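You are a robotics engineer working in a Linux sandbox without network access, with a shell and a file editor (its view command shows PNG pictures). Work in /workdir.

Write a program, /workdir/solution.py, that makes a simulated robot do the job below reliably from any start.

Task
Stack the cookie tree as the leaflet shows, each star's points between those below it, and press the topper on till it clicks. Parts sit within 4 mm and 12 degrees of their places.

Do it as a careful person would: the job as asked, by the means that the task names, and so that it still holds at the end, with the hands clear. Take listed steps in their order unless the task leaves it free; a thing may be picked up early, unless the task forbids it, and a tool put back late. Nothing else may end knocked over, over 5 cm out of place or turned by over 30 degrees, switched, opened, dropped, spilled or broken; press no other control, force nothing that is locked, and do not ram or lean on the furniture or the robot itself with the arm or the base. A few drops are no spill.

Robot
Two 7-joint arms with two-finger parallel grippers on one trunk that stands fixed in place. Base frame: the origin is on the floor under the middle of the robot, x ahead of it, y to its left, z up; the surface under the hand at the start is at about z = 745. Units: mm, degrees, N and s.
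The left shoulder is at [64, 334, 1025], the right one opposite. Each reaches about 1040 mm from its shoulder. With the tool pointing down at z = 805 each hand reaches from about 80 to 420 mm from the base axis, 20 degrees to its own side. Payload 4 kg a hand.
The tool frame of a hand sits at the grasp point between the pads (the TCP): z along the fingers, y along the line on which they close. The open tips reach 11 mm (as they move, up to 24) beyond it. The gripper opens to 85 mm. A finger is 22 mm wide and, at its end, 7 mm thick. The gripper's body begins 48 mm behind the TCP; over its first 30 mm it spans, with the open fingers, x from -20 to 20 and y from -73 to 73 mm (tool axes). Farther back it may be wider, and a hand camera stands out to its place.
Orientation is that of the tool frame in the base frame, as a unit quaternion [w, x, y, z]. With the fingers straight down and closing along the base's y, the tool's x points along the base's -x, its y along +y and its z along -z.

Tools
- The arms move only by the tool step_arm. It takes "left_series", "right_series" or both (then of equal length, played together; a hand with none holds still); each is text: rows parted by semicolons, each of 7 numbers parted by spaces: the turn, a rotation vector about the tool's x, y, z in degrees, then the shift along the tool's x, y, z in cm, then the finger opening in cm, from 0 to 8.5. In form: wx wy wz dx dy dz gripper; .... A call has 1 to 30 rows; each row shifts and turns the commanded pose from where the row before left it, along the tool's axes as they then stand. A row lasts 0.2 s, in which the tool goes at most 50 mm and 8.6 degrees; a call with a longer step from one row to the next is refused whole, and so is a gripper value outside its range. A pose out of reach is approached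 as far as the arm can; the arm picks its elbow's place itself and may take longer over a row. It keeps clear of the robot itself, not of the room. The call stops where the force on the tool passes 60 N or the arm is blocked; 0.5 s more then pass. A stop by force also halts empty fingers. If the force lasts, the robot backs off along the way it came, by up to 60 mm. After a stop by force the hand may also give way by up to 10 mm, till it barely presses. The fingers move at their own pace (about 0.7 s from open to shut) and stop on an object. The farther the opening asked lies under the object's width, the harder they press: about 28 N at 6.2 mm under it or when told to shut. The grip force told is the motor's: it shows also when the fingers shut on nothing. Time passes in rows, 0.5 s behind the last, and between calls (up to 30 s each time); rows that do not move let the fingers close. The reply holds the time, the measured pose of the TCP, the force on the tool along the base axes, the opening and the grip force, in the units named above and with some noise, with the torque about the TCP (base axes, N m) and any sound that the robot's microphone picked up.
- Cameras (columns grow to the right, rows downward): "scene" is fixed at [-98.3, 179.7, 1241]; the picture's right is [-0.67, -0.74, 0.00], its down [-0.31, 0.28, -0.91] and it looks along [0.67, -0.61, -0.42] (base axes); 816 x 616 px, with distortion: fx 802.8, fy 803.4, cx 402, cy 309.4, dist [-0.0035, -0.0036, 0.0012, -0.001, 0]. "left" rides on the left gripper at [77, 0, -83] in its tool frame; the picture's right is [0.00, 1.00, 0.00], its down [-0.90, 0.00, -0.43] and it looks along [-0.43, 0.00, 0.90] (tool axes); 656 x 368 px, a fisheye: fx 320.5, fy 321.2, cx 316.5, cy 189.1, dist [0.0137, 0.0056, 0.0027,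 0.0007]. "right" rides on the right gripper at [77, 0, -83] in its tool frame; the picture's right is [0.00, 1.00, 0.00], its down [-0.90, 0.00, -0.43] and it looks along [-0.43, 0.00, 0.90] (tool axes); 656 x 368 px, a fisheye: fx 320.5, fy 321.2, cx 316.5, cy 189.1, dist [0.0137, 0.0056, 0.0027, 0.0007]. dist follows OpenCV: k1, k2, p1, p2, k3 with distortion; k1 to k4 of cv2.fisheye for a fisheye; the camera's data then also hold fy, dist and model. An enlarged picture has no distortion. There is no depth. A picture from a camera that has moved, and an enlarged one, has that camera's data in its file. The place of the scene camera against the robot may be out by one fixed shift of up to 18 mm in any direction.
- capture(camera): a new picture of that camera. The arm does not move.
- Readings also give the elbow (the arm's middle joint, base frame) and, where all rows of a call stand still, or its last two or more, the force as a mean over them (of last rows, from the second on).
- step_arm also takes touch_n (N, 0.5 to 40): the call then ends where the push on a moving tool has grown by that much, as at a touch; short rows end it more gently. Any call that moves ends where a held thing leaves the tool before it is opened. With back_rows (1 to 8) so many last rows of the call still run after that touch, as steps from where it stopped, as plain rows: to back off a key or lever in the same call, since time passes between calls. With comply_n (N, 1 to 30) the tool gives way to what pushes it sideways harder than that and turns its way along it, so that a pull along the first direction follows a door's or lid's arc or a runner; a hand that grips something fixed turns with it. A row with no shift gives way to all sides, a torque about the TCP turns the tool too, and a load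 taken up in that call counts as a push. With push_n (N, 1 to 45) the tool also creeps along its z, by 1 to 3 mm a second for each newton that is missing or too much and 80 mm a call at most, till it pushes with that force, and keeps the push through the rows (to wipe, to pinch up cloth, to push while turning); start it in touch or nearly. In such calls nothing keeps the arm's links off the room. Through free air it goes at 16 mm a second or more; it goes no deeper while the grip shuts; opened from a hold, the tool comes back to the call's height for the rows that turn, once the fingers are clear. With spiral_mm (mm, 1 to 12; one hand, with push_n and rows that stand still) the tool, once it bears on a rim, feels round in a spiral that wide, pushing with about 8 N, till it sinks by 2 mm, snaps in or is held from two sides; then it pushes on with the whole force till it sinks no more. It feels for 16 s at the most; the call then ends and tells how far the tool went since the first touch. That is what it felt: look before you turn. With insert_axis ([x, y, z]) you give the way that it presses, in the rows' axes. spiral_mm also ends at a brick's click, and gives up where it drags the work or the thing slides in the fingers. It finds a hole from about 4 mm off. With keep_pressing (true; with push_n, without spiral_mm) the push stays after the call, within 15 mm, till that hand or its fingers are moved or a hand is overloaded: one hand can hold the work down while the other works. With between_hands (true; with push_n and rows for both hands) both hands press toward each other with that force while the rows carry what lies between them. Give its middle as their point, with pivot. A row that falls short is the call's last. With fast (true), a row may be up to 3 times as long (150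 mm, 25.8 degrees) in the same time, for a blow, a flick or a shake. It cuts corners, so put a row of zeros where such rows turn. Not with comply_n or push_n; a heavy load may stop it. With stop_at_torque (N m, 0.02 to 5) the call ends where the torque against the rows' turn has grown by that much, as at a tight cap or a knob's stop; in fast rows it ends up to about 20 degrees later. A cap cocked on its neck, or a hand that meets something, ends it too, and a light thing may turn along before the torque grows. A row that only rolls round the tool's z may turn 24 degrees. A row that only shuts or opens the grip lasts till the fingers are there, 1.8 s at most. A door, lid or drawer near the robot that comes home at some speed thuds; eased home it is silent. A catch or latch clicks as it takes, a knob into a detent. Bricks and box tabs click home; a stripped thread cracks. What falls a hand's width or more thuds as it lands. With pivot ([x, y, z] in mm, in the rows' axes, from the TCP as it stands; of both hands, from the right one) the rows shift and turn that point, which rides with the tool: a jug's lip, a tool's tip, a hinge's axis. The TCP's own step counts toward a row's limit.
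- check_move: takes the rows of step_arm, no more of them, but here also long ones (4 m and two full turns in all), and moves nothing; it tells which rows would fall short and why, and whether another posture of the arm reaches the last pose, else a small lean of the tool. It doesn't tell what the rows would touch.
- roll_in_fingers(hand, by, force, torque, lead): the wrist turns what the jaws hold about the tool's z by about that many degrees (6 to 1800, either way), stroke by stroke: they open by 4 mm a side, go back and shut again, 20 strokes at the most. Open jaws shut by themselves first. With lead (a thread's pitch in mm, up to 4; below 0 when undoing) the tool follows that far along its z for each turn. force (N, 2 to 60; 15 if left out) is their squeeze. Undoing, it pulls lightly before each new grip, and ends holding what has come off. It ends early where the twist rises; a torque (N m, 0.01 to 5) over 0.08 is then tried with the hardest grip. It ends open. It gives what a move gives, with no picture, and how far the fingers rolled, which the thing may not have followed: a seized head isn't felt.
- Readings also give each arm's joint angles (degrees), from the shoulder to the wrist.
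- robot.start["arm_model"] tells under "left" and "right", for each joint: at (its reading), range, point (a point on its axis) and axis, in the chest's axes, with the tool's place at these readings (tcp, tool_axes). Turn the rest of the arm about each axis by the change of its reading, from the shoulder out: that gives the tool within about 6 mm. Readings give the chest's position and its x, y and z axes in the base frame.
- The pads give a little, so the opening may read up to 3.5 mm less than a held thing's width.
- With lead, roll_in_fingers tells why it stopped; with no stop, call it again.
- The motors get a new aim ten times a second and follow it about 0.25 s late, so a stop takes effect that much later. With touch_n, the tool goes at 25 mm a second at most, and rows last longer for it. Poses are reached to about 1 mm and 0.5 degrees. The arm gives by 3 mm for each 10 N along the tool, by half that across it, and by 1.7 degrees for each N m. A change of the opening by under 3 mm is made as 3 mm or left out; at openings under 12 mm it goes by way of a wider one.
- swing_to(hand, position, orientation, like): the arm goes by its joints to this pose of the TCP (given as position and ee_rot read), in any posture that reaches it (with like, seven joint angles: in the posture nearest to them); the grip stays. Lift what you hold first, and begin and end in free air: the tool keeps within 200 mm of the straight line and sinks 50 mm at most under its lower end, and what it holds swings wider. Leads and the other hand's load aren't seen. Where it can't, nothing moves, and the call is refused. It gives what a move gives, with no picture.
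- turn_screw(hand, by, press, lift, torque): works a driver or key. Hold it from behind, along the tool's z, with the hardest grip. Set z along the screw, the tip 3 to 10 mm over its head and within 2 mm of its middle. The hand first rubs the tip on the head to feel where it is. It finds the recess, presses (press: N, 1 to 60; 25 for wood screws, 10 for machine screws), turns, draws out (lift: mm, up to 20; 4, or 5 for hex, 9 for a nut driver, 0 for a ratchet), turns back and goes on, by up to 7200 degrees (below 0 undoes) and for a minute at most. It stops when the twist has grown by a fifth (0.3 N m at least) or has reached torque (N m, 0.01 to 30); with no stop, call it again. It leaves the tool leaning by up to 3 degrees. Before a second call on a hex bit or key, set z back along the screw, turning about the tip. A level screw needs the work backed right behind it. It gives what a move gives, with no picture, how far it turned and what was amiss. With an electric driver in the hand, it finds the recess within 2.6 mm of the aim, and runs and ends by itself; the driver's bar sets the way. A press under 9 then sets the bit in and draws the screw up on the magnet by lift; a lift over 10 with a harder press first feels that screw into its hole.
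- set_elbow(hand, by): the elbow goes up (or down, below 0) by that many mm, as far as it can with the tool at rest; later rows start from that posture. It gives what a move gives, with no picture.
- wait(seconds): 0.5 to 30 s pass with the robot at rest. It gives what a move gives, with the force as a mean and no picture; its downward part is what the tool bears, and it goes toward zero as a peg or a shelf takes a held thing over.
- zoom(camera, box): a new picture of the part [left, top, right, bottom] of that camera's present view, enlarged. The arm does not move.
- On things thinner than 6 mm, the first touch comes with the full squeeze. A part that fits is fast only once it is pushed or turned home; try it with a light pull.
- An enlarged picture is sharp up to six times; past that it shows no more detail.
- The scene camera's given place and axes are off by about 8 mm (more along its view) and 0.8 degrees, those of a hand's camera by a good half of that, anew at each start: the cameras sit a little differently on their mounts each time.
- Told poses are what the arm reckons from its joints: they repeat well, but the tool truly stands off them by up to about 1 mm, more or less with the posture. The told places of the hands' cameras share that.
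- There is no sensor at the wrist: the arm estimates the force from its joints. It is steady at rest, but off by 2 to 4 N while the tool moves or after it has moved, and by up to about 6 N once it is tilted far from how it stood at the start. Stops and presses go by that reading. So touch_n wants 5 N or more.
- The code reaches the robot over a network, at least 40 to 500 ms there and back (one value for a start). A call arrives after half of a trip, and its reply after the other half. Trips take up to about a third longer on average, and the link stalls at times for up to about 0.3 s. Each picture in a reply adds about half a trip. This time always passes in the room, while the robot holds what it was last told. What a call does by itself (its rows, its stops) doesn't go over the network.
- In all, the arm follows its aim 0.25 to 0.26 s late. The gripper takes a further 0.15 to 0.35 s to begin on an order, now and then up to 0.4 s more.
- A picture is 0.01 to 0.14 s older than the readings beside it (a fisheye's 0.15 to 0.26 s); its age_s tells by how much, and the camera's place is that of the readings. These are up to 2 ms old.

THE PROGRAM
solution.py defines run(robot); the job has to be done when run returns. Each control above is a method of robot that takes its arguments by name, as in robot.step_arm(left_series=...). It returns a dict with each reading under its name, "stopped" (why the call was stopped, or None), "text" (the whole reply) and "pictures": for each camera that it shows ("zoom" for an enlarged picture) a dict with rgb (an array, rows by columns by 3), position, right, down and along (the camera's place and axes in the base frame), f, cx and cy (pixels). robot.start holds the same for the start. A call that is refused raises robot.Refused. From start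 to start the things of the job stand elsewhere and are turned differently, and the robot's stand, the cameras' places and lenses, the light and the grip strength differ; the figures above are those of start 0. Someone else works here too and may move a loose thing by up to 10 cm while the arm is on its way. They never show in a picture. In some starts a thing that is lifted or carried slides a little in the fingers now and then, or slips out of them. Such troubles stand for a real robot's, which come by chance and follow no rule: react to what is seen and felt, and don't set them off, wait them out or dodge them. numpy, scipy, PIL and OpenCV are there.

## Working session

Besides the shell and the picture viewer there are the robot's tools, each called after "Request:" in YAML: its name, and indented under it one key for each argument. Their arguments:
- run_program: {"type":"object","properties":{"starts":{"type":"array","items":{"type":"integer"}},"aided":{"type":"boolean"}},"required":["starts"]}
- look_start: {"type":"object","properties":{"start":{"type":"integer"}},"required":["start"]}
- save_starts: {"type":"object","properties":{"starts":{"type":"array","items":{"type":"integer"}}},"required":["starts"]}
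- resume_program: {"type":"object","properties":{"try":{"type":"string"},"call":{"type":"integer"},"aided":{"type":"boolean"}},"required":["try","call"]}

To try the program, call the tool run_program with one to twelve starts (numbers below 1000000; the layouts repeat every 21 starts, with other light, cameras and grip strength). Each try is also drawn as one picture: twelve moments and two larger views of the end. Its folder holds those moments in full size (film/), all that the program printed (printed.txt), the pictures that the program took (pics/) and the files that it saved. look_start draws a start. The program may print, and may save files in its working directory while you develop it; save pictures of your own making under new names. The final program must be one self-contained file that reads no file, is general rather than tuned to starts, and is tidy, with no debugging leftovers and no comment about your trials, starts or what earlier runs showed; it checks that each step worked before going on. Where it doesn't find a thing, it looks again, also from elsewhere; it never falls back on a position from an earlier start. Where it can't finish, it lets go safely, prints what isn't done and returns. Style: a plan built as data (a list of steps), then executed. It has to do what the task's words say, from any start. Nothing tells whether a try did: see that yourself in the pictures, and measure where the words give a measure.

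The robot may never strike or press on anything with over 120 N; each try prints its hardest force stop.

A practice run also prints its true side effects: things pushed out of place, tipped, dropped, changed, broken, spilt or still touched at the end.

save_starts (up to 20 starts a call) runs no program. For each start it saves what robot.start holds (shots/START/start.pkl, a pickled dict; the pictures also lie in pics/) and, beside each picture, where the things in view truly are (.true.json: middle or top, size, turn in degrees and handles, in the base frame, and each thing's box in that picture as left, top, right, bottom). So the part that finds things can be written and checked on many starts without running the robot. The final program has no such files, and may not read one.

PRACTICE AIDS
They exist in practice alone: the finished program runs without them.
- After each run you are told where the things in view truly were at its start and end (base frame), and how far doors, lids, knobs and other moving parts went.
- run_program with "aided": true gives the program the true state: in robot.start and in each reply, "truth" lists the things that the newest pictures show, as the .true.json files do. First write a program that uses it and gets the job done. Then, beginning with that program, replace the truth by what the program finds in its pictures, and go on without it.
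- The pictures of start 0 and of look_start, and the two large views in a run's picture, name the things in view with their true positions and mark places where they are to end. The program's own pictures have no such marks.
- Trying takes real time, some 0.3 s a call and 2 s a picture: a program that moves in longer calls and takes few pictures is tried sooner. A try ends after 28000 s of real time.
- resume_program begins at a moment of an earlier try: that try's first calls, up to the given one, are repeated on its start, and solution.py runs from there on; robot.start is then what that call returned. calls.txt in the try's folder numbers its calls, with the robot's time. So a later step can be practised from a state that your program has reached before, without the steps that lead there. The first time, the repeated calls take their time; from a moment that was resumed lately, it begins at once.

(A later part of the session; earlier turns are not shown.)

```bash
cd /workdir; ls; wc -l src/*.py; cat build.sh; ls runs | tail -8
```

```text
build.sh
dev
pics
runs
shots
show.py
solution.py
src
src_v16
src_v17
src_v18
start0
  113 src/a_geometry.py
  336 src/b_shapes.py
  285 src/c_vision.py
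  158 src/d_detect.py
  169 src/e_arm.py
  161 src/f_scene.py
  437 src/g_job.py
 1659 total
#!/bin/sh
cd /workdir; if [ "$1" = final ]; then cat src/*.py > solution.py; else cat src/*.py dev/hooks.py > solution.py; fi
python3 -c "import solution" && wc -l solution.py
020_start6
021_start0
022_start77
023_start43
023_start47
023_start52
023_start80
024_start19
```

```bash
cd /workdir; cat src/a_geometry.py src/b_shapes.py src/c_vision.py
```

```text
"""Stacks the cookie tree with the right arm, guided by that hand's camera.

Lengths are in mm, angles in degrees, forces in N. A pose is a 4 x 4 matrix in the base frame.
"""
from collections import namedtuple
from dataclasses import dataclass
from functools import cached_property, lru_cache
from itertools import cycle

import cv2
import numpy as np
from scipy.ndimage import gaussian_filter1d, maximum_filter1d
from scipy.spatial.transform import Rotation

# ---------------------------------------------------------------- poses

X, Y, UP = np.eye(3)
inverse, length = np.linalg.inv, np.linalg.norm


def unit(vectors):
    return vectors / (length(vectors, axis=-1, keepdims=True) + 1e-12)


def wrap(angle, period=360):
    return (angle + period / 2) % period - period / 2


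def turn(vector):
    return Rotation.from_rotvec(np.asarray(vector, float), degrees=True).as_matrix()


def turn_vector(axes):
    return Rotation.from_matrix(axes).as_rotvec(degrees=True)


def bearing(vector):
    return np.degrees(np.arctan2(vector[1], vector[0]))


def heading(angle):
    return turn(UP * angle)[:, 0]


def pose(position=(0, 0, 0), axes=np.eye(3)):
    frame = np.eye(4)
    frame[:3, :3], frame[:3, 3] = axes, position
    return frame


def upright(position, yaw=0):
    return pose(position, turn(UP * yaw))


def placed(frame, points):
    return np.asarray(points, float) @ frame[:3, :3].T + frame[:3, 3]


def shifted(frame, shift):
    return pose(frame[:3, 3] + shift, frame[:3, :3])


def nudged(frame, step, axes=np.eye(3)):
    """The frame shifted by step[:3] and turned about its origin by step[3:], both along axes."""
    return pose(frame[:3, 3] + axes @ step[:3], turn(axes @ step[3:]) @ frame[:3, :3])


def blend(first, second, share):
    way = np.append(second[:3, 3] - first[:3, 3], turn_vector(second[:3, :3] @ first[:3, :3].T))
    return nudged(first, share * way)


def raised(frame, height):
    """The frame lifted to the height, unless it is higher already."""
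    return shifted(frame, UP * max(0, height - frame[2, 3]))


def apart(first, second):
    return length(first[:3, 3] - second[:3, 3])


def lean(frame):
    return np.degrees(np.arccos(np.clip(frame[2, 2], -1, 1)))


def yaw_of(frame):
    return bearing(frame[:3, 1]) - 90


def pointing(azimuth, tilt):
    """Tool axes with the fingers tilted toward azimuth and the camera behind them."""
    return turn(UP * azimuth) @ turn(Y * (180 - tilt))


def grid(*ranges):
    return np.stack(np.meshgrid(*ranges, indexing='ij'), -1).reshape(-1, len(ranges)).astype(float)


def circle(radius, height, count=60):
    angles = np.arange(count) * 2 * np.pi / count
    return np.column_stack([radius * np.cos(angles), radius * np.sin(angles), np.full(count, height)])


def lathed(*profile):
    return np.vstack([circle(radius, height) for radius, height in profile])


def box_points(middle, half, gap=6):
    """Points all over the faces of a box."""
    points = grid(*[np.linspace(-1, 1, int(2 * side / gap) + 2) for side in half])
    return points[abs(points).max(1) == 1] * half + middle


# ---------------------------------------------------------------- shapes of the things

TABLE = 745.
BOARD_HALF = np.array([135., 130., 5.])
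RISER_RADIUS, RISER_HEIGHT = 14., 6.
STAND_RADIUS, STAND_HEIGHT, DOWEL_LENGTH = 70., 22., 152.
LEAFLET_WIDTH, LEAFLET_HEIGHT, LEAFLET_LEAN = 420., 297., 28.
TIP_HEIGHT = TABLE + STAND_HEIGHT + DOWEL_LENGTH


def silhouette(solids, eye, count):
    """Points and tangents of the outer contour of a union of convex solids, seen from `eye`."""
    along = unit(np.vstack(solids).mean(0) - eye)
    aside = unit(np.cross(along, np.eye(3)[abs(along).argmin()]))
    basis = np.array([aside, np.cross(along, aside)]).T

    def flat(points):
        return (points - eye) @ basis / ((points - eye) @ along)[:, None] * length(eye)

    hulls = [solid[cv2.convexHull(flat(solid).astype(np.float32), returnPoints=False)[:, 0]] for solid in solids]
    sides = [np.roll(flat(hull), -1, 0) - flat(hull) for hull in hulls]
    gap = sum(length(side, axis=1).sum() for side in sides) / count
    contours = []
    for index, (hull, side) in enumerate(zip(hulls, sides)):
        ends = np.append(0, np.cumsum(length(side, axis=1)))
        marks = np.interp(np.arange(gap / 2, ends[-1], gap), ends, np.arange(len(ends)))
        corner = marks.astype(int)
        edges = (np.roll(hull, -1, 0) - hull)[corner]
        points = hull[corner] + edges * (marks - corner)[:, None]
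        outside = flat(points) + .4 * unit(side[corner])[:, ::-1] * [1, -1]
        free = np.ones(len(points), bool)
        for other in set(range(len(hulls))) - {index}:
            offsets = outside[:, None] - flat(hulls[other])
            free &= (sides[other][:, 0] * offsets[..., 1] < sides[other][:, 1] * offsets[..., 0]).any(1)
        contours.append(np.hstack([points, unit(edges)])[free])
    return np.hsplit(np.vstack(contours), 2)


def rim(radius, height, count):
    points = circle(radius, height, count)
    return points, unit(np.cross(UP, points))


def line(start, end, count):
    return np.linspace(start, end, count), np.tile(unit(np.subtract(end, start)), (count, 1))


def joined(*outlines):
    return [np.vstack(part) for part in zip(*outlines)]


class Shape:
    """A thing made of convex solids, known by its silhouette. `marks` are further shapes on it."""
    channel, marks, soft = 'colour', (), False

    def __init__(self, *solids, detail=140):
        self.solids, self.detail = solids, detail

    def outline(self, eye):
        return silhouette(self.solids, eye, self.detail)


class Icing:
    """The green top of a star cookie; the origin is the middle of the cookie's underside."""
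    channel, soft = 'green', True
    TOP, FOOT, HOLE = 11.0, 10.15, 5.2
    PEARL = lathed((2.1, 11), (1.9, 11.8), (1, 12.6))[::3]

    def __init__(self, apex, notch, pearls):
        middles = circle(pearls, 0, 6)
        self.marks = [Shape(*[self.PEARL + middle for middle in middles], detail=200)]
        corners = circle(1, 0, 12) * np.tile([apex, notch], 6)[:, None]
        sides = np.roll(corners, -1, 0) - corners
        shares = np.linspace(.1, .9, 12)
        points = (corners[:, None] + sides[:, None] * shares[:, None]).reshape(-1, 3)
        clear = (length(points[:, None] - middles, axis=2).min(1) > 3.8) & (length(points, axis=1) < apex - 5)
        self.points, self.tangents = points[clear], np.repeat(unit(sides), len(shares), 0)[clear]

    def outline(self, eye):
        hole, around = rim(self.HOLE, 0, 12)
        points, tangents = joined((self.points, self.tangents), (hole, -around))
        facing = (np.cross(tangents, UP) * (eye - points)).sum(1) > 0
        return points + np.where(facing, self.FOOT, self.TOP)[:, None] * UP, -tangents


class Mint(Shape):
    """A ring with rounded rims; the origin is its middle."""
    RADIUS, HEIGHT, ROUND, HOLE = 12.49, 12.0, 2.0, 4.9

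    def __init__(self):
        quarter = np.radians([0, 30, 60, 90])
        radii = self.RADIUS - self.ROUND * (1 - np.cos(quarter))
        heights = self.HEIGHT / 2 - self.ROUND * (1 - np.sin(quarter))
        super().__init__(lathed(*zip(radii, heights), *zip(radii, -heights)))

    def outline(self, eye):
        """The silhouette and, of the face that is turned to the eye, the near lip of the hole."""
        side = np.sign(eye[2])
        steep = np.arctan2(abs(eye[2]) - self.HEIGHT / 2, length(eye[:2]))
        points, tangents = rim(self.HOLE + self.ROUND * (1 - np.sin(steep)),
                               side * (self.HEIGHT / 2 - self.ROUND * (1 - np.cos(steep))), 60)
        near = (points[:, :2] @ unit(eye[:2]) > (2 if steep < 1.2 else -9)) & (steep > .2)
        return joined(super().outline(eye), (points[near], tangents[near]))


def spike(count, apex, notch, blunt):
    """The corners of one blunted point of a star."""
    foot = notch * heading(180 / count)[:2]
    half = np.array([foot, [apex, 0] + (foot - [apex, 0]) * blunt / (apex - foot[0])])
    return np.vstack([half, half[::-1] * [1, -1]])


def all_round(count, points):
    return [placed(upright((0, 0, 0), 360 * k / count), points) for k in range(count)]


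def prism(corners, *layers):
    """A solid between the corners and the axis, built of layers (height, how far drawn in)."""
    inward = np.array([[.9, .7], [1.6, .3], [1.6, -.3], [.9, -.7]])
    return np.vstack([np.insert(np.vstack([corners - inward * inset, [0, 0]]), 2, height, 1) for height, inset in layers])


class Cookie(Shape):
    """A star cookie without its icing; the origin is the middle of its underside."""
    THICKNESS = 9.8

    def __init__(self, radius):
        corners = spike(6, 1.02 * radius + 2, .466 * radius + 2, .02 * radius + 3.8)
        super().__init__(*all_round(6, prism(corners, (0, 0), (self.THICKNESS, 0))), detail=200)
        flanks = [line(start, end, 10) for points in all_round(6, np.insert(corners, 2, 0, 1)) for start, end in (points[:2], points[2:])]
        self.inner = joined(rim(5, 0, 24), *[(points[1:-1], tangents[1:-1]) for points, tangents in flanks])

    def outline(self, eye):
        """The silhouette and, if the underside shows, its edges."""
        return joined(super().outline(eye), *[self.inner] * int(eye[2] < 0))


def topper_shape():
    """A star in the x-z plane on a round socket; the origin is the middle of the socket's mouth."""
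    stood = pose(UP * 31.25, np.array([UP, X, Y]).T)
    star = all_round(5, prism(spike(5, 21, 10.15, .57), (-5, 1.4), (-4.2, 0), (4.2, 0), (5, 1.4)))
    socket = lathed((9.6, 0), (10.1, .5), (10.1, 16), (7, 20))
    return Shape(socket, *[placed(stood, solid) for solid in star], detail=360)


class Dowel(Shape):
    """The tip and the sides of the top `shown` mm of the dowel; the origin is the tip."""

    def __init__(self, shown):
        super().__init__(lathed((2.03, 0), (4.02, -4), (4.02, -shown)))
        self.shown = shown

    def outline(self, eye):
        points, tangents = super().outline(eye)
        above_cut = points[:, 2] > .01 - self.shown
        return points[above_cut], tangents[above_cut]


class Lines:
    """A thing known by edges that show from any side."""
    channel, marks, soft = 'colour', (), False

    def __init__(self, *outlines):
        self.points, self.tangents = joined(*outlines)

    def outline(self, eye):
        return self.points, self.tangents


CORNERS = grid([-1, 1], [-1, 1], [-1, 1])
BOARD = Shape(CORNERS * BOARD_HALF)
RISER = lathed((RISER_RADIUS, 0), (RISER_RADIUS, RISER_HEIGHT))
STAND_SOLIDS = [lathed((4, 0), (4, -DOWEL_LENGTH)), lathed((STAND_RADIUS, 0), (STAND_RADIUS, STAND_HEIGHT)) - UP * (TIP_HEIGHT - TABLE)]
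STAND = Lines(rim(STAND_RADIUS - 1, -DOWEL_LENGTH, 40), line(UP * -140, UP * -5, 10))
LEAFLET = Lines(line((0, -205, 0), (0, 205, 0), 24),
                *[line((0, y, 5), (0, y, 200), 12) for y in (-LEAFLET_WIDTH / 2, LEAFLET_WIDTH / 2)])
LEAFLET_STRIPS = [CORNERS * [3, LEAFLET_WIDTH / 2, 5] + UP * height for height in np.arange(5, LEAFLET_HEIGHT, 10)]


# ---------------------------------------------------------------- the hand, and the parts that it takes

WIDE_OPEN, FINGER_GAP = 85., 15.
GRAZING = .17
HAND_BLOCKS = [((0, 0, -63), (22, 75, 15)), ((-43, 0, -105), (13, 18, 22)),
               ((80, 0, -104), (12, 15, 21)), ((85, 0, -114), (19, 15, 8)), ((59, 0, -158), (24, 48, 16))]

Grip = namedtuple('Grip', 'hand width squeeze cost stacks', defaults=[True])


@dataclass(eq=False)
class Kind:
    name: str
    shape: object    # what it is best measured by
    body: Shape
    radius: float
    foot: float      # height of the origin above the underside
    height: float    # what it adds to the tree
    rests: list      # ways in which it may lie on a spot
    falls: list      # further ways, once it has fallen
    turns: list      # turns that leave it looking the same
    grips: list

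    def seen_as(self, frame, *eyes):
        """The shape to look for: its best one, unless that is an icing turned away or seen nearly edge-on."""
        steepness = unit(placed(inverse(frame), eyes) - UP * Icing.TOP)[:, 2].min()
        return self.shape if steepness > GRAZING else self.body


@dataclass(eq=False)
class Part:
    kind: Kind
    frame: np.ndarray

    @property
    def solids(self):
        return [placed(self.frame, solid) for solid in self.kind.body.solids]

    @property
    def points(self):
        return np.vstack(self.solids)

    @property
    def middle(self):
        return (self.points.min(0) + self.points.max(0)) / 2

    @property
    def bottom(self):
        return self.points[:, 2].min()


@dataclass(eq=False)
class Hold(Part):
    """A part in the fingers: its frame is in the tool's axes, and `stretch` is how the grip deforms it."""
    grip: Grip
    stretch: tuple = (0, 0, 0)


def finger_reach(opening):
    """How far the finger tips stand out beyond the TCP."""
    return 24 - .935 * (57.15 - np.sqrt(57.15 ** 2 - (opening / 2 - 5.1) ** 2))


def finger_blocks(opening):
    """Middle and half size, in the tool frame, of both pads and of the links behind them."""
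    tip, inner = finger_reach(opening), opening / 2
    blocks = [((0, inner + 3.8, tip - 19), (11, 3.6, 19)), ((0, inner + 14, tip - 42), (14, 9, 28)),
              ((0, inner / 2 + 14, -58), (20, inner / 2 + 14, 12))]
    return [(np.multiply(middle, (1, side, 1)), np.array(half)) for middle, half in blocks for side in (-1, 1)]


@lru_cache
def hand_points(*openings):
    """Points over the whole hand, in the tool frame, with the fingers at each of the openings."""
    points = [box_points(*block) for block in HAND_BLOCKS]
    points.append(lathed(*[(42, height) for height in range(-78, -310, -8)]))
    for opening in openings:
        fingers = np.vstack([box_points(*block, gap=4) for block in finger_blocks(opening)])
        rounded = (abs(fingers[:, 0]) > 10.9) & (fingers[:, 2] > finger_reach(opening) - .1)
        points.append(fingers - rounded[:, None] * np.sign(fingers) * [1.5, 0, 1.5])
    return np.vstack(points)


def pinch(point, tilt, width, inset=(0, 0)):
    """The hand's pose that has the point between its pads, so far inside their lowest corners (across, along)."""
    axes = pointing(0, tilt)
    return pose(point - axes @ [11 - inset[0], 0, finger_reach(width) - inset[1]], axes)


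def mirrored(grips):
    """The grips with the camera on the far side: they reach farther out, but the camera would meet the dowel."""
    return [grip._replace(hand=grip.hand @ upright((0, 0, 0), 180), stacks=False) for grip in grips]


def laid(body, axes):
    """The pose in these axes in which the body rests on the origin."""
    points = np.vstack(body.solids) @ axes.T
    return pose(-np.append((points.min(0) + points.max(0))[:2] / 2, points[:, 2].min()), axes)


def star_kind(name, radius):
    """A star is held by two neighbouring points, which leaves its hole free for the dowel.

    The further grips take one that has fallen, to lay it down afresh.
< truncated lines 397-434 >
..., 90)
    grips = [Grip(pinch((-11, 0, 24), 0, 10), 10, 8, 0), Grip(pinch(UP * 34, 32, 10, (11, 6)), 10, 8, 0, stacks=False)]
    grips += [Grip(across @ pinch(UP * 37.6, tilt, 39, inset), 39, 7, cost, stacks=False)
              for tilt, inset, cost in ((35, (11, 7), 2), (-62, (4, 2), 0), (-90, (11, 2.5), 2), (90, (11, 2.5), 8),
                                        (-132, (18, 2), 10), (132, (4, 2), 10))]
    return Kind('topper', shape, shape, 28, 0, 52, rests=[upright((0, 0, 0), yaw) for yaw in range(0, 180, 12)],
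                falls=[laid(shape, turn(UP * yaw) @ turn(X * 96)) for yaw in range(0, 360, 12)],
                turns=[upright((0, 0, 0), yaw) for yaw in (0, 180)], grips=grips + mirrored(grips[1:3]))


STARS = [star_kind(name, radius) for name, radius in
         (('giant', 62.5), ('large', 55), ('broad', 47.5), ('medium', 40), ('small', 32.5), ('tiny', 26))]
MINT, TOPPER = mint_kind(), topper_kind()
STACK = [kind for star in STARS for kind in (star, MINT)] + [TOPPER]


# ---------------------------------------------------------------- pictures and model fitting

NEAR, FAR = (2, 1.2, .7, .5), (3, 2, 1.2, .7, .5)
VIEW_SLACK, EDGE_BIAS = .5, 1 / 2500
CLEAR_SIGHT, FAIR_SIGHT = .6, .45

Edges = namedtuple('Edges', 'view points pixels normals weights scale')
Fit = namedtuple('Fit', 'frame support stretch', defaults=[(0, 0, 0)])


def sample(image, pixels):
    pixels = np.nan_to_num(pixels).clip(-1e4, 1e4).astype(np.float32)
    return cv2.remap(image, pixels[..., 0], pixels[..., 1], cv2.INTER_LINEAR, borderMode=cv2.BORDER_REPLICATE)


class Lens:
    """Projects points into a picture taken from the pose `camera`."""

    def __init__(self, picture, camera):
        self.camera = camera
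        self.focal = np.array([picture['f'], picture.get('fy', picture['f'])])
        self.middle = np.array([picture['cx'], picture['cy']])
        self.size = np.array(picture['rgb'].shape[1::-1])
        self.bend = [*picture['dist'][::-1], 1] if picture.get('model') == 'fisheye' else None

    @property
    def eye(self):
        return self.camera[:3, 3]

    def project(self, points):
        local = (points - self.eye) @ self.camera[:3, :3]
        if self.bend is None:
            return local[..., :2] / np.maximum(local[..., 2:], 1) * self.focal + self.middle
        aside = length(local[..., :2], axis=-1, keepdims=True) + 1e-9
        angle = np.arctan2(aside, local[..., 2:])
        return local[..., :2] / aside * angle * np.polyval(self.bend, angle ** 2) * self.focal + self.middle

    def ray(self, pixel):
        flat = (pixel - self.middle) / self.focal
        if self.bend is not None:
            angle = bent = length(flat) + 1e-9
            for _ in range(5):
                angle = bent / np.polyval(self.bend, angle ** 2)
            flat = flat / bent * np.tan(angle)
        return self.camera[:3, :3] @ np.append(flat, 1)

    def at_height(self, pixel, height):
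        ray = self.ray(pixel)
        return self.eye + ray * (height - self.eye[2]) / ray[2]

    def pixels_per_mm(self, point):
        return length(np.diff(self.project(np.array([point, point + self.camera[:3, 0]])), axis=0))

    def frames(self, pixels, margin=3):
        return np.all((pixels > margin) & (pixels < self.size - 1 - margin), axis=-1)


class View(Lens):
    """A picture of the hand camera. The fingers, and any further blinds (frame, half size), block its sight."""

    def __init__(self, picture, told, correction, hand, opening):
        super().__init__(picture, told @ correction)
        self.told, self.hand = told, hand
        self.blinds = [(hand @ pose(middle), half + .2) for middle, half in finger_blocks(opening)]
        self.colour = picture['rgb'].astype(np.float32)
        self.fields = {}

    @cached_property
    def green(self):
        red, green, blue = cv2.split(cv2.GaussianBlur(self.colour, (0, 0), .5))
        return (300 * (green - red) / (red + green + blue + 30))[..., None]

    @cached_property
    def gold(self):
        _, green, blue = cv2.split(cv2.GaussianBlur(self.colour, (0, 0), 1))
        yellow = np.log((green + 8) / (blue + 8))
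        return yellow - np.median(yellow)

    def shows(self, points):
        seen = self.frames(self.project(points))
        for frame, half in self.blinds:
            eye = placed(inverse(frame), self.eye)
            way = placed(inverse(frame), points) - eye + 1e-9
            low, high = (-half - eye) / way, (half - eye) / way
            enters, leaves = np.minimum(low, high).max(-1), np.maximum(low, high).min(-1)
            seen &= ~((enters < leaves) & (enters < 1) & (leaves > 0))
        return seen

    def clear_of(self, solids):
        """The mask of the pixels that show neither the solids nor the fingers."""
        mask = np.ones(self.size[::-1], np.uint8)
        for solid in solids + [placed(frame, CORNERS * half) for frame, half in self.blinds]:
            pixels = self.project(solid)
            if self.frames(pixels, -100).any():
                cv2.fillConvexPoly(mask, cv2.convexHull(pixels.round().astype(np.int32)), 0)
        return cv2.erode(mask, np.ones((7, 7))) > 0

    def gradient(self, channel):
        """Per pixel and colour the gradient as a complex number, and the level of its noise."""
        if channel not in self.fields:
            smooth = cv2.GaussianBlur(getattr(self, channel), (0, 0), .8)
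            across, down = (np.atleast_3d(cv2.Sobel(smooth, -1, *order, scale=1 / 8)) for order in ((1, 0), (0, 1)))
            slope = across + 1j * down
            self.fields[channel] = slope, max(.6, float(np.percentile(length(slope, axis=2), 35)))
        return self.fields[channel]

    def directions(self, channel, blur):
        """Edge directions (as doubled angles), near 1 in size on an edge whatever its contrast."""
        key = channel, round(blur, 1)
        if key not in self.fields:
            slope, noise = self.gradient(channel)
            field = (slope ** 2).sum(2) / ((abs(slope) ** 2).sum(2) + (3 * noise) ** 2)
            self.fields[key] = cv2.GaussianBlur(np.dstack([field.real, field.imag]), (0, 0), blur)
        return self.fields[key]

    def outline(self, points, tangents):
        """Pixels and unit normals of an outline, as complex numbers for the normals."""
        pixels = self.project(points)
        along = unit(self.project(points + .2 * tangents) - pixels)
        return pixels, along[..., 0] * 1j - along[..., 1]


def visible_outline(shape, frame, view):
    own, tangents = shape.outline(placed(inverse(frame), view.eye))
    points = placed(frame, own)
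    seen = view.shows(points)
    return own[seen], *view.outline(points[seen], tangents[seen] @ frame[:3, :3].T)


def find_edges(shape, frame, view, reach):
    """For each point of the shape's outline the best edge within `reach` across it."""
    own, pixels, normals = visible_outline(shape, frame, view)
    scale = view.pixels_per_mm(frame[:3, 3])
    normals = np.column_stack([normals.real, normals.imag])
    if not len(own):
        return Edges(view, own, pixels, normals, np.zeros(0), scale)
    reach = max(reach * scale, 2)
    across = np.arange(-np.ceil(reach) - 3, np.ceil(reach) + 3.1, .5)
    line = pixels[:, None] + across[:, None] * normals[:, None]
    along = normals[:, None, ::-1] * [1, -1] * np.clip(.25 * scale, .4, 2)
    image = getattr(view, shape.channel)
    profile = np.mean([np.atleast_3d(sample(image, line + k * along)) for k in range(-2, 3)], 0)
    slope = 2 * gaussian_filter1d(profile, 1.8, axis=1, order=1, mode='nearest')
    slope = length(slope, axis=2) if shape.channel == 'colour' else np.maximum(slope[..., 0], 0)
    before, here, after = slope[:, :-2], slope[:, 1:-1], slope[:, 2:]
    noise = view.gradient(shape.channel)[1]
    strength = here ** 2 / (here ** 2 + (3 * noise) ** 2)
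    across = across[1:-1]
    merit = strength * here ** .5 * np.exp(-(across / reach) ** 2) * (here >= before) * (here > after) * (abs(across) <= reach)
    best = np.arange(len(own)), merit.argmax(1)
    bend = np.minimum(before + after - 2 * here, -1e-6)[best]
    offset = across[best[1]] + np.clip(.25 * (before - after)[best] / bend, -.5, .5)
    return Edges(view, own, pixels + offset[:, None] * normals, normals, strength[best] * (merit[best] > 0), scale)


def misses(edges, frame):
    """How far, in mm, the outline's points lie off the edges found for them."""
    return ((edges.view.project(placed(frame, edges.points)) - edges.pixels) * edges.normals).sum(1) / edges.scale


def solve(errors, found, step, spread, reach):
    """Robust least squares: the step, expected within `spread` of zero, that makes the errors least."""
    weights = np.concatenate([e.weights / (.4 ** 2 + (2 / e.scale) ** 2) for e in found])
    slack = np.concatenate([np.full(len(e.weights), max(reach / 2, 1 / e.scale)) for e in found])
    error, free = errors(step), np.eye(len(step))[np.flatnonzero(spread)]
    slopes = np.column_stack([(errors(step + .01 * unit_step) - error) * 100 for unit_step in free])
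    prior, change = np.diag(1 / np.square(free @ spread)), np.zeros(len(free))
    for _ in range(6):
        weighted = slopes.T * weights / (1 + ((error + slopes @ change) / slack) ** 2) ** 2
        change = -np.linalg.solve(weighted @ slopes + prior, weighted @ error + prior @ free @ step)
    return step + change @ free


def support(edges, frame):
    """The share of the visible outline that lies on an edge."""
    hits = edges.weights * np.exp(-(misses(edges, frame) / max(.35, 1 / edges.scale)) ** 2)
    return hits.sum() / max(len(hits), 30)


def deformation(stretch):
    """A cookie narrowed in its plane along some line (the first two numbers) and grown all round, in per cent."""
    along, askew, grown = stretch
    size = 100 + grown - np.hypot(np.hypot(along, askew), .3) + .3
    return pose(axes=np.array([[size + along, askew, 0], [askew, size - along, 0], 100 * UP]) / 100)


def refine(shape, guess, views, spread, axes=np.eye(3), reaches=NEAR, stretch=(0, 0, 0), give=(1, 1, 0)):
    """Fits the shape to the edges of the views; `spread` says how far it may shift and turn along the axes.

    The stretch of a soft shape may change by `give`. Blur may move all edges in or out a little,
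    and all views but the last may be a little out of place.
    """
    def drawn(step):
        frame = nudged(guess, step[:6], axes) @ deformation(stretch + step[6:9])
        offsets = np.append(step[10:], [0, 0]).reshape(-1, 2)
        return [shifted(frame, view.camera[:3, :2] @ offset) for view, offset in zip(views, offsets)]

    def errors(step):
        return np.concatenate([misses(edges, frame) for edges, frame in zip(found, cycle(drawn(step)))]) + step[9]

    spread = np.hstack([spread, np.multiply(give, shape.soft), EDGE_BIAS * apart(guess, views[-1].camera),
                        np.full(2 * len(views) - 2, VIEW_SLACK)])
    step = np.zeros(len(spread))
    for reach in reaches:
        layers = [shape, *shape.marks] if reach < 2 else [shape]
        found = [find_edges(layer, frame, view, reach) for layer in layers for view, frame in zip(views, drawn(step))]
        step = solve(errors, found, step, spread, reach).clip(-4 * spread, 4 * spread)
    agreement = np.mean([support(edges, frame) for edges, frame in zip(found, drawn(step))])
    return Fit(nudged(guess, step[:6], axes), agreement, stretch + step[6:9])


def slide(shape, guess, view, reach, level=True):
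    """Slides the guess over the picture, at its height or its distance, to where its outline fits best."""
    _, pixels, normals = visible_outline(shape, guess, view)
    if len(pixels) < 20:
        return Fit(guess, 0)
    scale = view.pixels_per_mm(guess[:3, 3])
    blur = max(.7, round(max(.5, reach / 20 - .6) * scale, 0))
    steps = np.arange(0, reach * scale + blur, 1.4 * blur)
    shifts = grid(*[np.concatenate([-steps[:0:-1], steps])] * 2)
    pixels, normals = pixels[::2], normals[::2] ** 2
    spots = pixels + shifts[:, None]
    seen = sample(view.directions(shape.channel, blur), spots) * view.frames(spots)[..., None]
    scores = (seen[..., 0] @ normals.real + seen[..., 1] @ normals.imag) / len(pixels)
    pixel = view.project(guess[:3, 3]) + shifts[scores.argmax()]
    ray = unit(view.ray(pixel))
    position = view.at_height(pixel, guess[2, 3]) if level and ray[2] < -.5 else view.eye + ray * length(guess[:3, 3] - view.eye)
    return Fit(pose(position, guess[:3, :3]), scores.max())


def best(fits):
    return max(fits, key=lambda fit: fit.support, default=Fit(None, 0))


def crossing(views, fits):
    """Where the lines of sight to the fits meet; where they hardly part, the fits' own depth decides."""
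    matrix, sums = np.zeros((3, 3)), np.zeros(3)
    for view, fit in zip(views, fits):
        ray = unit(fit.frame[:3, 3] - view.eye)
        across = np.eye(3) - .998 * np.outer(ray, ray)
        matrix, sums = matrix + across, sums + across @ fit.frame[:3, 3]
    return np.linalg.solve(matrix, sums)


def candidates(shape, guesses, views, reach, tilt=6):
    """Looks for the shape within `reach` of each guess; fits the first and the likeliest to all the views."""
    first, *others = [[slide(shape, guess, view, reach) for view in views] for guess in guesses]
    others.sort(key=lambda fits: -sum(fit.support for fit in fits))
    return [refine(shape, pose(crossing(views, fits), fits[0].frame[:3, :3]), views, [3, 3, 3, tilt, tilt, 6], reaches=FAR)
            for fits in (first, *others[:3 + len(others) // 50])]


def locate(shape, guesses, views, reach, tilt=6):
    return best(candidates(shape, guesses, views, reach, tilt))


def settled(shape, fit, views):
    """The fit made level, if it is nearly so and the views bear that out."""
    over = pose(axes=turn(X * 180 * (lean(fit.frame) > 90)))
    if lean(fit.frame @ over) > 6:
        return fit
    guess = upright(fit.frame[:3, 3], yaw_of(fit.frame @ over)) @ over
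    level = refine(shape, guess, views, [2, 2, 2, 0, 0, 3], stretch=fit.stretch)
    return level if level.support > fit.support - .05 else fit


def calibrate(shape, guess, views):
    """The correction of the camera's told pose that makes all views agree on a star at its height."""
    fits = [locate(shape, [guess], [view], 22) for view in views]
    good = [(fit, view) for fit, view in zip(fits, views) if fit.support > .6]
    found = [find_edges(layer, fit.frame, view, .5) for fit, view in good for layer in (shape, *shape.marks)]
    if len(good) < len(views) - 1:
        return None

    def errors(step):
        for edges in found:
            edges.view.camera = edges.view.told @ nudged(np.eye(4), step[:6])
        return np.concatenate([misses(edges, nudged(guess, step[6:])) for edges in found])

    step = np.zeros(12)
    for reach in (60, 20, 6, 3, 3):
        step = solve(errors, found, step, [3, 3, 3, .3, .3, .3, 9, 9, 0, 6, 6, 5], reach)
    return nudged(np.eye(4), step[:6]) if np.median(abs(errors(step))) < 1 else None
```

```bash
cd /workdir; cat src/d_detect.py src/e_arm.py
```

```text
# ---------------------------------------------------------------- finding things in wide pictures

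WORK_AREA = np.array([[290., -1080.], [930., 120.]])
TABLE_MIDDLE = np.array([540., -480., TABLE])


def in_work_area(points):
    return np.all((points[..., :2] > WORK_AREA[0]) & (points[..., :2] < WORK_AREA[1]), axis=-1)


def table_grid(cell, height):
    xs, ys = (np.arange(low, high, cell) for low, high in WORK_AREA.T)
    return grid(xs, ys, [height]).reshape(len(xs), len(ys), 3)


def scan(shape, axes, spots, views):
    """Tries the shape in each of the axes at each spot, and gives the pose that most edges agree with."""
    fits = []
    for attitude in axes:
        points, tangents = spots[:, None] + shape.points @ attitude.T, shape.tangents @ attitude.T
        votes, seen = 0, 0
        for view in views:
            pixels, normals = view.outline(points, tangents)
            field, inside = sample(view.directions('colour', 2), pixels), view.frames(pixels)
            votes += ((field[..., 0] * (normals ** 2).real + field[..., 1] * (normals ** 2).imag) * inside).sum(1)
            seen += inside.sum(1)
        scores = votes / (seen + len(tangents))
        fits.append(Fit(pose(spots[scores.argmax()], attitude), scores.max()))
    return best(fits)


def nearest_views(views, point, count=3):
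    def worth(view):
        return view.shows(point + circle(70, 0, 12)).mean() * unit(view.eye - point)[2]
    return [view for view in sorted(views, key=worth)[-count:] if worth(view) > .15] or views


def find_stand(views, tree_tip=None):
    """The pose of the dowel's tip. A stand with parts on it is sought near where it was, and by its rim alone."""
    spots = grid(np.arange(340, 850, 6), np.arange(-950, 50, 6), [TIP_HEIGHT])
    if tree_tip is not None:
        spots = spots[length(spots - tree_tip, axis=1) < 130]
    rough = scan(STAND, [np.eye(3)], spots, views).frame
    views = nearest_views(views, rough[:3, 3] - UP * 100)
    fit = refine(STAND, rough, views, [9, 9, 0, 0, 0, 0], reaches=(6, 4, 3))
    if tree_tip is None:
        fit = refine(Dowel(DOWEL_LENGTH), fit.frame, views, [3, 3, 1, 0, 0, 0], reaches=(3, 2, 1))
    return fit


def find_leaflet(views):
    """The pose of the middle of the leaflet's lower edge."""
    axes = [turn(UP * yaw) @ turn(Y * LEAFLET_LEAN) for yaw in range(-9, 10, 3)]
    rough = scan(LEAFLET, axes, grid(np.arange(680, 920, 6), np.arange(-760, -140, 8), [TABLE + 2]), views).frame
    views = nearest_views(views, rough[:3, 3])
    return refine(LEAFLET, rough, views, [9, 9, 1, 0, 2, 3], reaches=(10, 6, 4, 2))


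def find_boards(views):
    """The poses of the two boards: the largest patches that are browner than the table."""
    cell = 4
    points = table_grid(cell, TABLE + 2 * BOARD_HALF[2])
    weights = np.array([view.shows(points) * unit(view.eye - points)[..., 2] ** 10 + 1e-9 for view in views])
    colours = np.array([sample(view.colour, view.project(points)) for view in views])
    brown = (np.log((colours[..., 1] + 5) / (colours[..., 2] + 5)) * weights).sum(0) / weights.sum(0)
    wood = np.clip((brown - np.percentile(brown, 40) - .1) / .15, 0, 1).astype(np.float32)
    offsets = grid(*[np.arange(-55, 56) * cell] * 2, [0])
    boards = []
    for _ in range(2):
        fits = []
        for yaw in range(0, 90, 3):
            out = abs(offsets @ turn(UP * yaw)).max(1).reshape(111, 111) - BOARD_HALF[:2].mean()
            scores = cv2.filter2D(wood, -1, (out < 0) - 1. * ((out > 0) & (out < 20)), borderType=cv2.BORDER_CONSTANT)
            spot = points[np.unravel_index(scores.argmax(), scores.shape)]
            fits.append(Fit(upright(spot - UP * BOARD_HALF[2], yaw), scores.max()))
        rough = best(fits).frame
        near = nearest_views(views, rough[:3, 3], 4)
        boards.append(best(refine(BOARD, rough @ upright((0, 0, 0), yaw), near, [9, 9, .3, 0, 0, 4],
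                                  reaches=(7, 5, 3, 2)) for yaw in (0, 90)))
        wood[abs(placed(inverse(rough), points)).max(2) < BOARD_HALF[0] + 5] = 0
    return boards


def distinct(spots, gap):
    """The places of the spots (score, place), the highest score first, without those near a better one."""
    kept = []
    for _, point in sorted(spots, key=lambda spot: -spot[0]):
        if all(length(point - other) > gap for other in kept):
            kept.append(point)
    return kept


def blobs(view, mask, height, smallest):
    """Area in square mm and place, at the given height, of each patch of the mask."""
    count, _, stats, middles = cv2.connectedComponentsWithStats(mask.astype(np.uint8))
    for index in range(1, count):
        if stats[index, cv2.CC_STAT_AREA] < 30 or unit(view.ray(middles[index]))[2] > -.5:
            continue
        point, right, down = (view.at_height(middles[index] + step, height) for step in ([0, 0], [1, 0], [0, 1]))
        area = stats[index, cv2.CC_STAT_AREA] * length(np.cross(right - point, down - point))
        if area > smallest and in_work_area(point):
            yield area, point


def green_spots(views, known, radius):
    masks = [(view.green[..., 0] > 0) & view.clear_of(known) for view in views]
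    return distinct([spot for view, mask in zip(views, masks) for spot in blobs(view, mask, TABLE + 27, 250)], .7 * radius)


def gold_spots(views, known, radius):
    masks = [(view.gold > .95) & view.clear_of(known) for view in views]
    return distinct([spot for view, mask in zip(views, masks) for spot in blobs(view, mask, TABLE + 30, 120)], 1.2 * radius)


def odd_spots(views, known, radius):
    """Places with sharp edges in all directions that the known solids do not account for."""
    def blurred(image, spread=4):
        return cv2.GaussianBlur(image.astype(np.float32), (0, 0), spread)

    cell = 3
    points, votes, weights = table_grid(cell, TABLE + 11), 0, .05
    for view in views:
        (slope, noise), clear, pixels = view.gradient('colour'), view.clear_of(known), view.project(points)
        faint = (3 * noise) ** 2 + (.08 * blurred(view.colour).mean(2)) ** 2
        field = clear * (slope ** 2).sum(2) / ((abs(slope) ** 2).sum(2) + faint)
        oddness = blurred(abs(field)) - np.hypot(blurred(field.real), blurred(field.imag))
        weight = sample(blurred(clear) ** 2, pixels) * view.frames(pixels) * unit(view.eye - points)[..., 2] ** 2
        votes, weights = votes + weight * sample(oddness, pixels), weights + weight
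    scores = blurred(votes / weights, radius / 2 / cell)
    peaks = (scores == cv2.dilate(scores, np.ones((7, 7)))) & (scores > .05) & (length(points - TABLE_MIDDLE, axis=2) < 570)
    return distinct(zip(scores[peaks], points[peaks]), 1.6 * radius)


def plain_side_shows(kind, frame, views):
    """Whether a view looks onto the underside of a star in this pose, and finds it not green."""
    view = min(views, key=lambda view: unit(placed(inverse(frame), view.eye))[2])
    face = view.project(placed(frame, circle(.35 * kind.radius, 0, 12)))
    return unit(placed(inverse(frame), view.eye))[2] < -GRAZING and np.median(sample(view.green, face[None])) < 0


def identify(kinds, ground, views):
    """The part of one of the kinds that the views show near this point of the ground, however it lies."""
    for fallen in (False, True):
        found = []
        for kind in kinds:
            guesses = [shifted(way, ground) for way in (kind.falls if fallen else kind.rests)]
            shapes = [kind.seen_as(guess, *[view.eye for view in views]) for guess in guesses]
            for shape in set(shapes):
                own = [guess for guess, other in zip(guesses, shapes) if other is shape]
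                found += [(fit, kind, shape) for fit in candidates(shape, own, views, 22 + fallen * kind.radius / 4)
                          if fit.support > CLEAR_SIGHT and TABLE - 3.5 < Part(kind, fit.frame).bottom < ground[2] + 25
                          and (shape is kind.shape or plain_side_shows(kind, fit.frame, views))]
        if found:
            fit, kind, shape = max(found, key=lambda option: option[0].support)
            return Part(kind, settled(shape, fit, views).frame)
    return None


# ---------------------------------------------------------------- the arm and its camera

SHOULDER = np.array([60., -335., 1025.])
UPPER_ARM, FOREARM, WRIST_TO_TCP = 420., 314., 309.5
MOST_STRAIN = 1.25

Posture = namedtuple('Posture', 'span bearing bend roll')


class Trouble(Exception):
    """Something did not go as it should; the step may be tried again."""


def posture(hand):
    """How the right arm, with its elbow up, stands to bring the hand to this pose."""
    wrist = placed(hand, UP * -WRIST_TO_TCP) - SHOULDER
    span, along = length(wrist), unit(wrist)
    cosine = min(1, (UPPER_ARM ** 2 + span ** 2 - FOREARM ** 2) / (2 * UPPER_ARM * span))
    elbow = UPPER_ARM * (cosine * along + np.sqrt(1 - cosine ** 2) * unit(UP - along * along[2]))
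    forearm = unit(wrist - elbow) @ hand[:3, :3]
    return Posture(span, bearing(wrist), np.degrees(np.arccos(forearm[2])), bearing(forearm))


def strain(hand):
    """0 for an easy pose of the right arm; from 1 on a joint is too near its limit."""
    span, _, bend, roll = posture(hand)
    return max(0, (span - 665) / 52, (330 - span) / 65, (bend - 95) / 17, (28 - bend) / 18, (abs(roll) - 140) / 28)


def lifted(hand, height):
    """The hand raised to the height, or as far toward it as the arm gets without stretching."""
    wrist = placed(hand, UP * -WRIST_TO_TCP) - SHOULDER
    return raised(hand, min(height, hand[2, 3] - wrist[2] + np.sqrt(max(0, 700 ** 2 - wrist[:2] @ wrist[:2]))))


def swing_between(start, goal):
    """The turn about the vertical from one pose to the other that keeps the wrist off its end stop."""
    before, after = posture(start), posture(goal)
    expected = after.roll - before.roll + after.bearing - before.bearing
    return expected + wrap(yaw_of(goal) - yaw_of(start) - expected)


def way(start, goal, swing=0, stride=40, twist=8):
    """Poses along the straight line to the goal, turning about the vertical by `swing` and for the rest."""
    rest = turn_vector((turn(UP * swing) @ start[:3, :3]).T @ goal[:3, :3])
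    count = int(max(apart(start, goal) / stride, (abs(swing) + length(rest)) / twist)) + 1
    return [pose(start[:3, 3] + share * (goal - start)[:3, 3], turn(UP * swing * share) @ start[:3, :3] @ turn(rest * share))
            for share in np.arange(1, count + 1) / count]


def eased(hand):
    """The pose with the fingers straight down, drawn in to where the wrist can turn freely."""
    out = (hand[:3, 3] - SHOULDER) * [1, 1, 0]
    return pose(hand[:3, 3] - unit(out) * max(0, length(out) - 480), pointing(yaw_of(hand), 0))


def through(knots, stride, twist):
    return knots[:1] + [step for leg in zip(knots, knots[1:]) for step in way(*leg, swing_between(*leg), stride, twist)]


class Arm:
    """One arm, moved through poses. `hand` is where it is, `aim` where it was last sent."""

    def __init__(self, robot, side):
        self.robot, self.side = robot, side
        self.sounds = ''
        self.read(robot.start)
        self.aim, self.grip = self.hand, WIDE_OPEN

    def read(self, reply):
        axes = Rotation.from_quat(np.roll(reply[f'{self.side}_ee_rot'], -1)).as_matrix()
        self.hand = pose(reply[f'{self.side}_position'], axes)
        self.opening = reply[f'{self.side}_opening']
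        self.sounds += str(reply.get('heard') or '')

    def series(self, poses):
        steps = [inverse(before) @ after for before, after in zip([self.aim, *poses], poses)]
        rows = [(*turn_vector(step[:3, :3]), *step[:3, 3] / 10, self.grip / 10) for step in steps]
        return {f'{self.side}_series': '; '.join(' '.join(f'{value:.4f}' for value in row) for row in rows)}

    def follow(self, poses, **options):
        """Runs through the poses, and tells why if it did not get to their end."""
        for first in range(0, len(poses), 30):
            batch = poses[first:first + 30]
            reply = self.robot.step_arm(**self.series(batch), **options)
            self.read(reply)
            if reply['stopped'] or apart(self.hand, batch[-1]) > 7:
                self.aim = self.hand
                return reply['stopped'] or 'the arm fell short'
            self.aim = blend(batch[-1], self.hand, .25)
        return None

    def move(self, *poses, **options):
        stopped = self.follow([*poses, poses[-1]], **options)
        if stopped:
            raise Trouble(stopped)

    def glide(self, goal, stride=25):
        self.move(*way(self.aim, goal, stride=stride, twist=5))

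    def feel(self, goal, force=8, stride=10):
        """Goes to the goal slowly, and tells whether a touch ended the move early."""
        return bool(self.follow(way(self.aim, goal, stride=stride, twist=2) + [goal], touch_n=force))

    def home_in(self, goal):
        """A short move whose remaining error the next move makes up for in full."""
        self.glide(goal, stride=4)
        self.aim = self.hand

        self.grip = min(opening, WIDE_OPEN)
        self.follow([self.aim])

    def press(self, force):
        """Pushes along the fingers with the force, and eases off again."""
        for push in (force, 5):
            self.follow([self.aim] * 6, push_n=push)
        self.aim = self.hand

    def reaches(self, poses):
        thinned = poses[::-1][::len(poses) // 12 + 1][::-1]
        return 'fall short' not in self.robot.check_move(**self.series(thinned))['text']


class Camera:
    """The camera on an arm's hand; `correction` takes its told pose to its true one."""

    def __init__(self, arm):
        self.arm, self.picture = arm, arm.robot.start['pictures'][arm.side]
        self.told_mount, self.count = inverse(arm.hand) @ self.told(self.picture), 0
        self.correction = np.eye(4)

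    @staticmethod
    def told(picture):
        axes = np.column_stack([picture[name] for name in ('right', 'down', 'along')])
        return pose(picture['position'], Rotation.from_matrix(axes).as_matrix())

    @property
    def mount(self):
        return self.told_mount @ self.correction

    @property
    def eye(self):
        return self.mount[:3, 3]

    def view(self, picture):
        told = self.told(picture)
        self.count += 1
        self.told_mount = blend(self.told_mount, inverse(self.arm.hand) @ told, 1 / self.count)
        return View(picture, told, self.correction, told @ inverse(self.told_mount), self.arm.opening)

    def capture(self):
        return self.view(self.arm.robot.capture(camera=self.arm.side)['pictures'][self.arm.side])

    def zoom(self, points, margin):
        """An enlarged picture of the points and of `margin` mm around them."""
        lens, middle = Lens(self.picture, self.arm.hand @ self.mount), np.mean(points, 0)
        pixels = lens.project(points)
        half = max(55, np.ptp(pixels, axis=0).max() / 2 + margin * lens.pixels_per_mm(middle))
        half = np.minimum(half, lens.size / 2)
        centre = np.clip((pixels.min(0) + pixels.max(0)) / 2, half, lens.size - half)
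        box = [int(value) for value in (*(centre - half), *(centre + half))]
        return self.view(self.arm.robot.zoom(camera=self.arm.side, box=box)['pictures']['zoom'])

    def facing(self, point, axes, distance):
        """The hand's pose, in these axes, that has the point in the middle of the picture."""
        return pose(point - axes @ placed(self.mount, UP * distance), axes)
```

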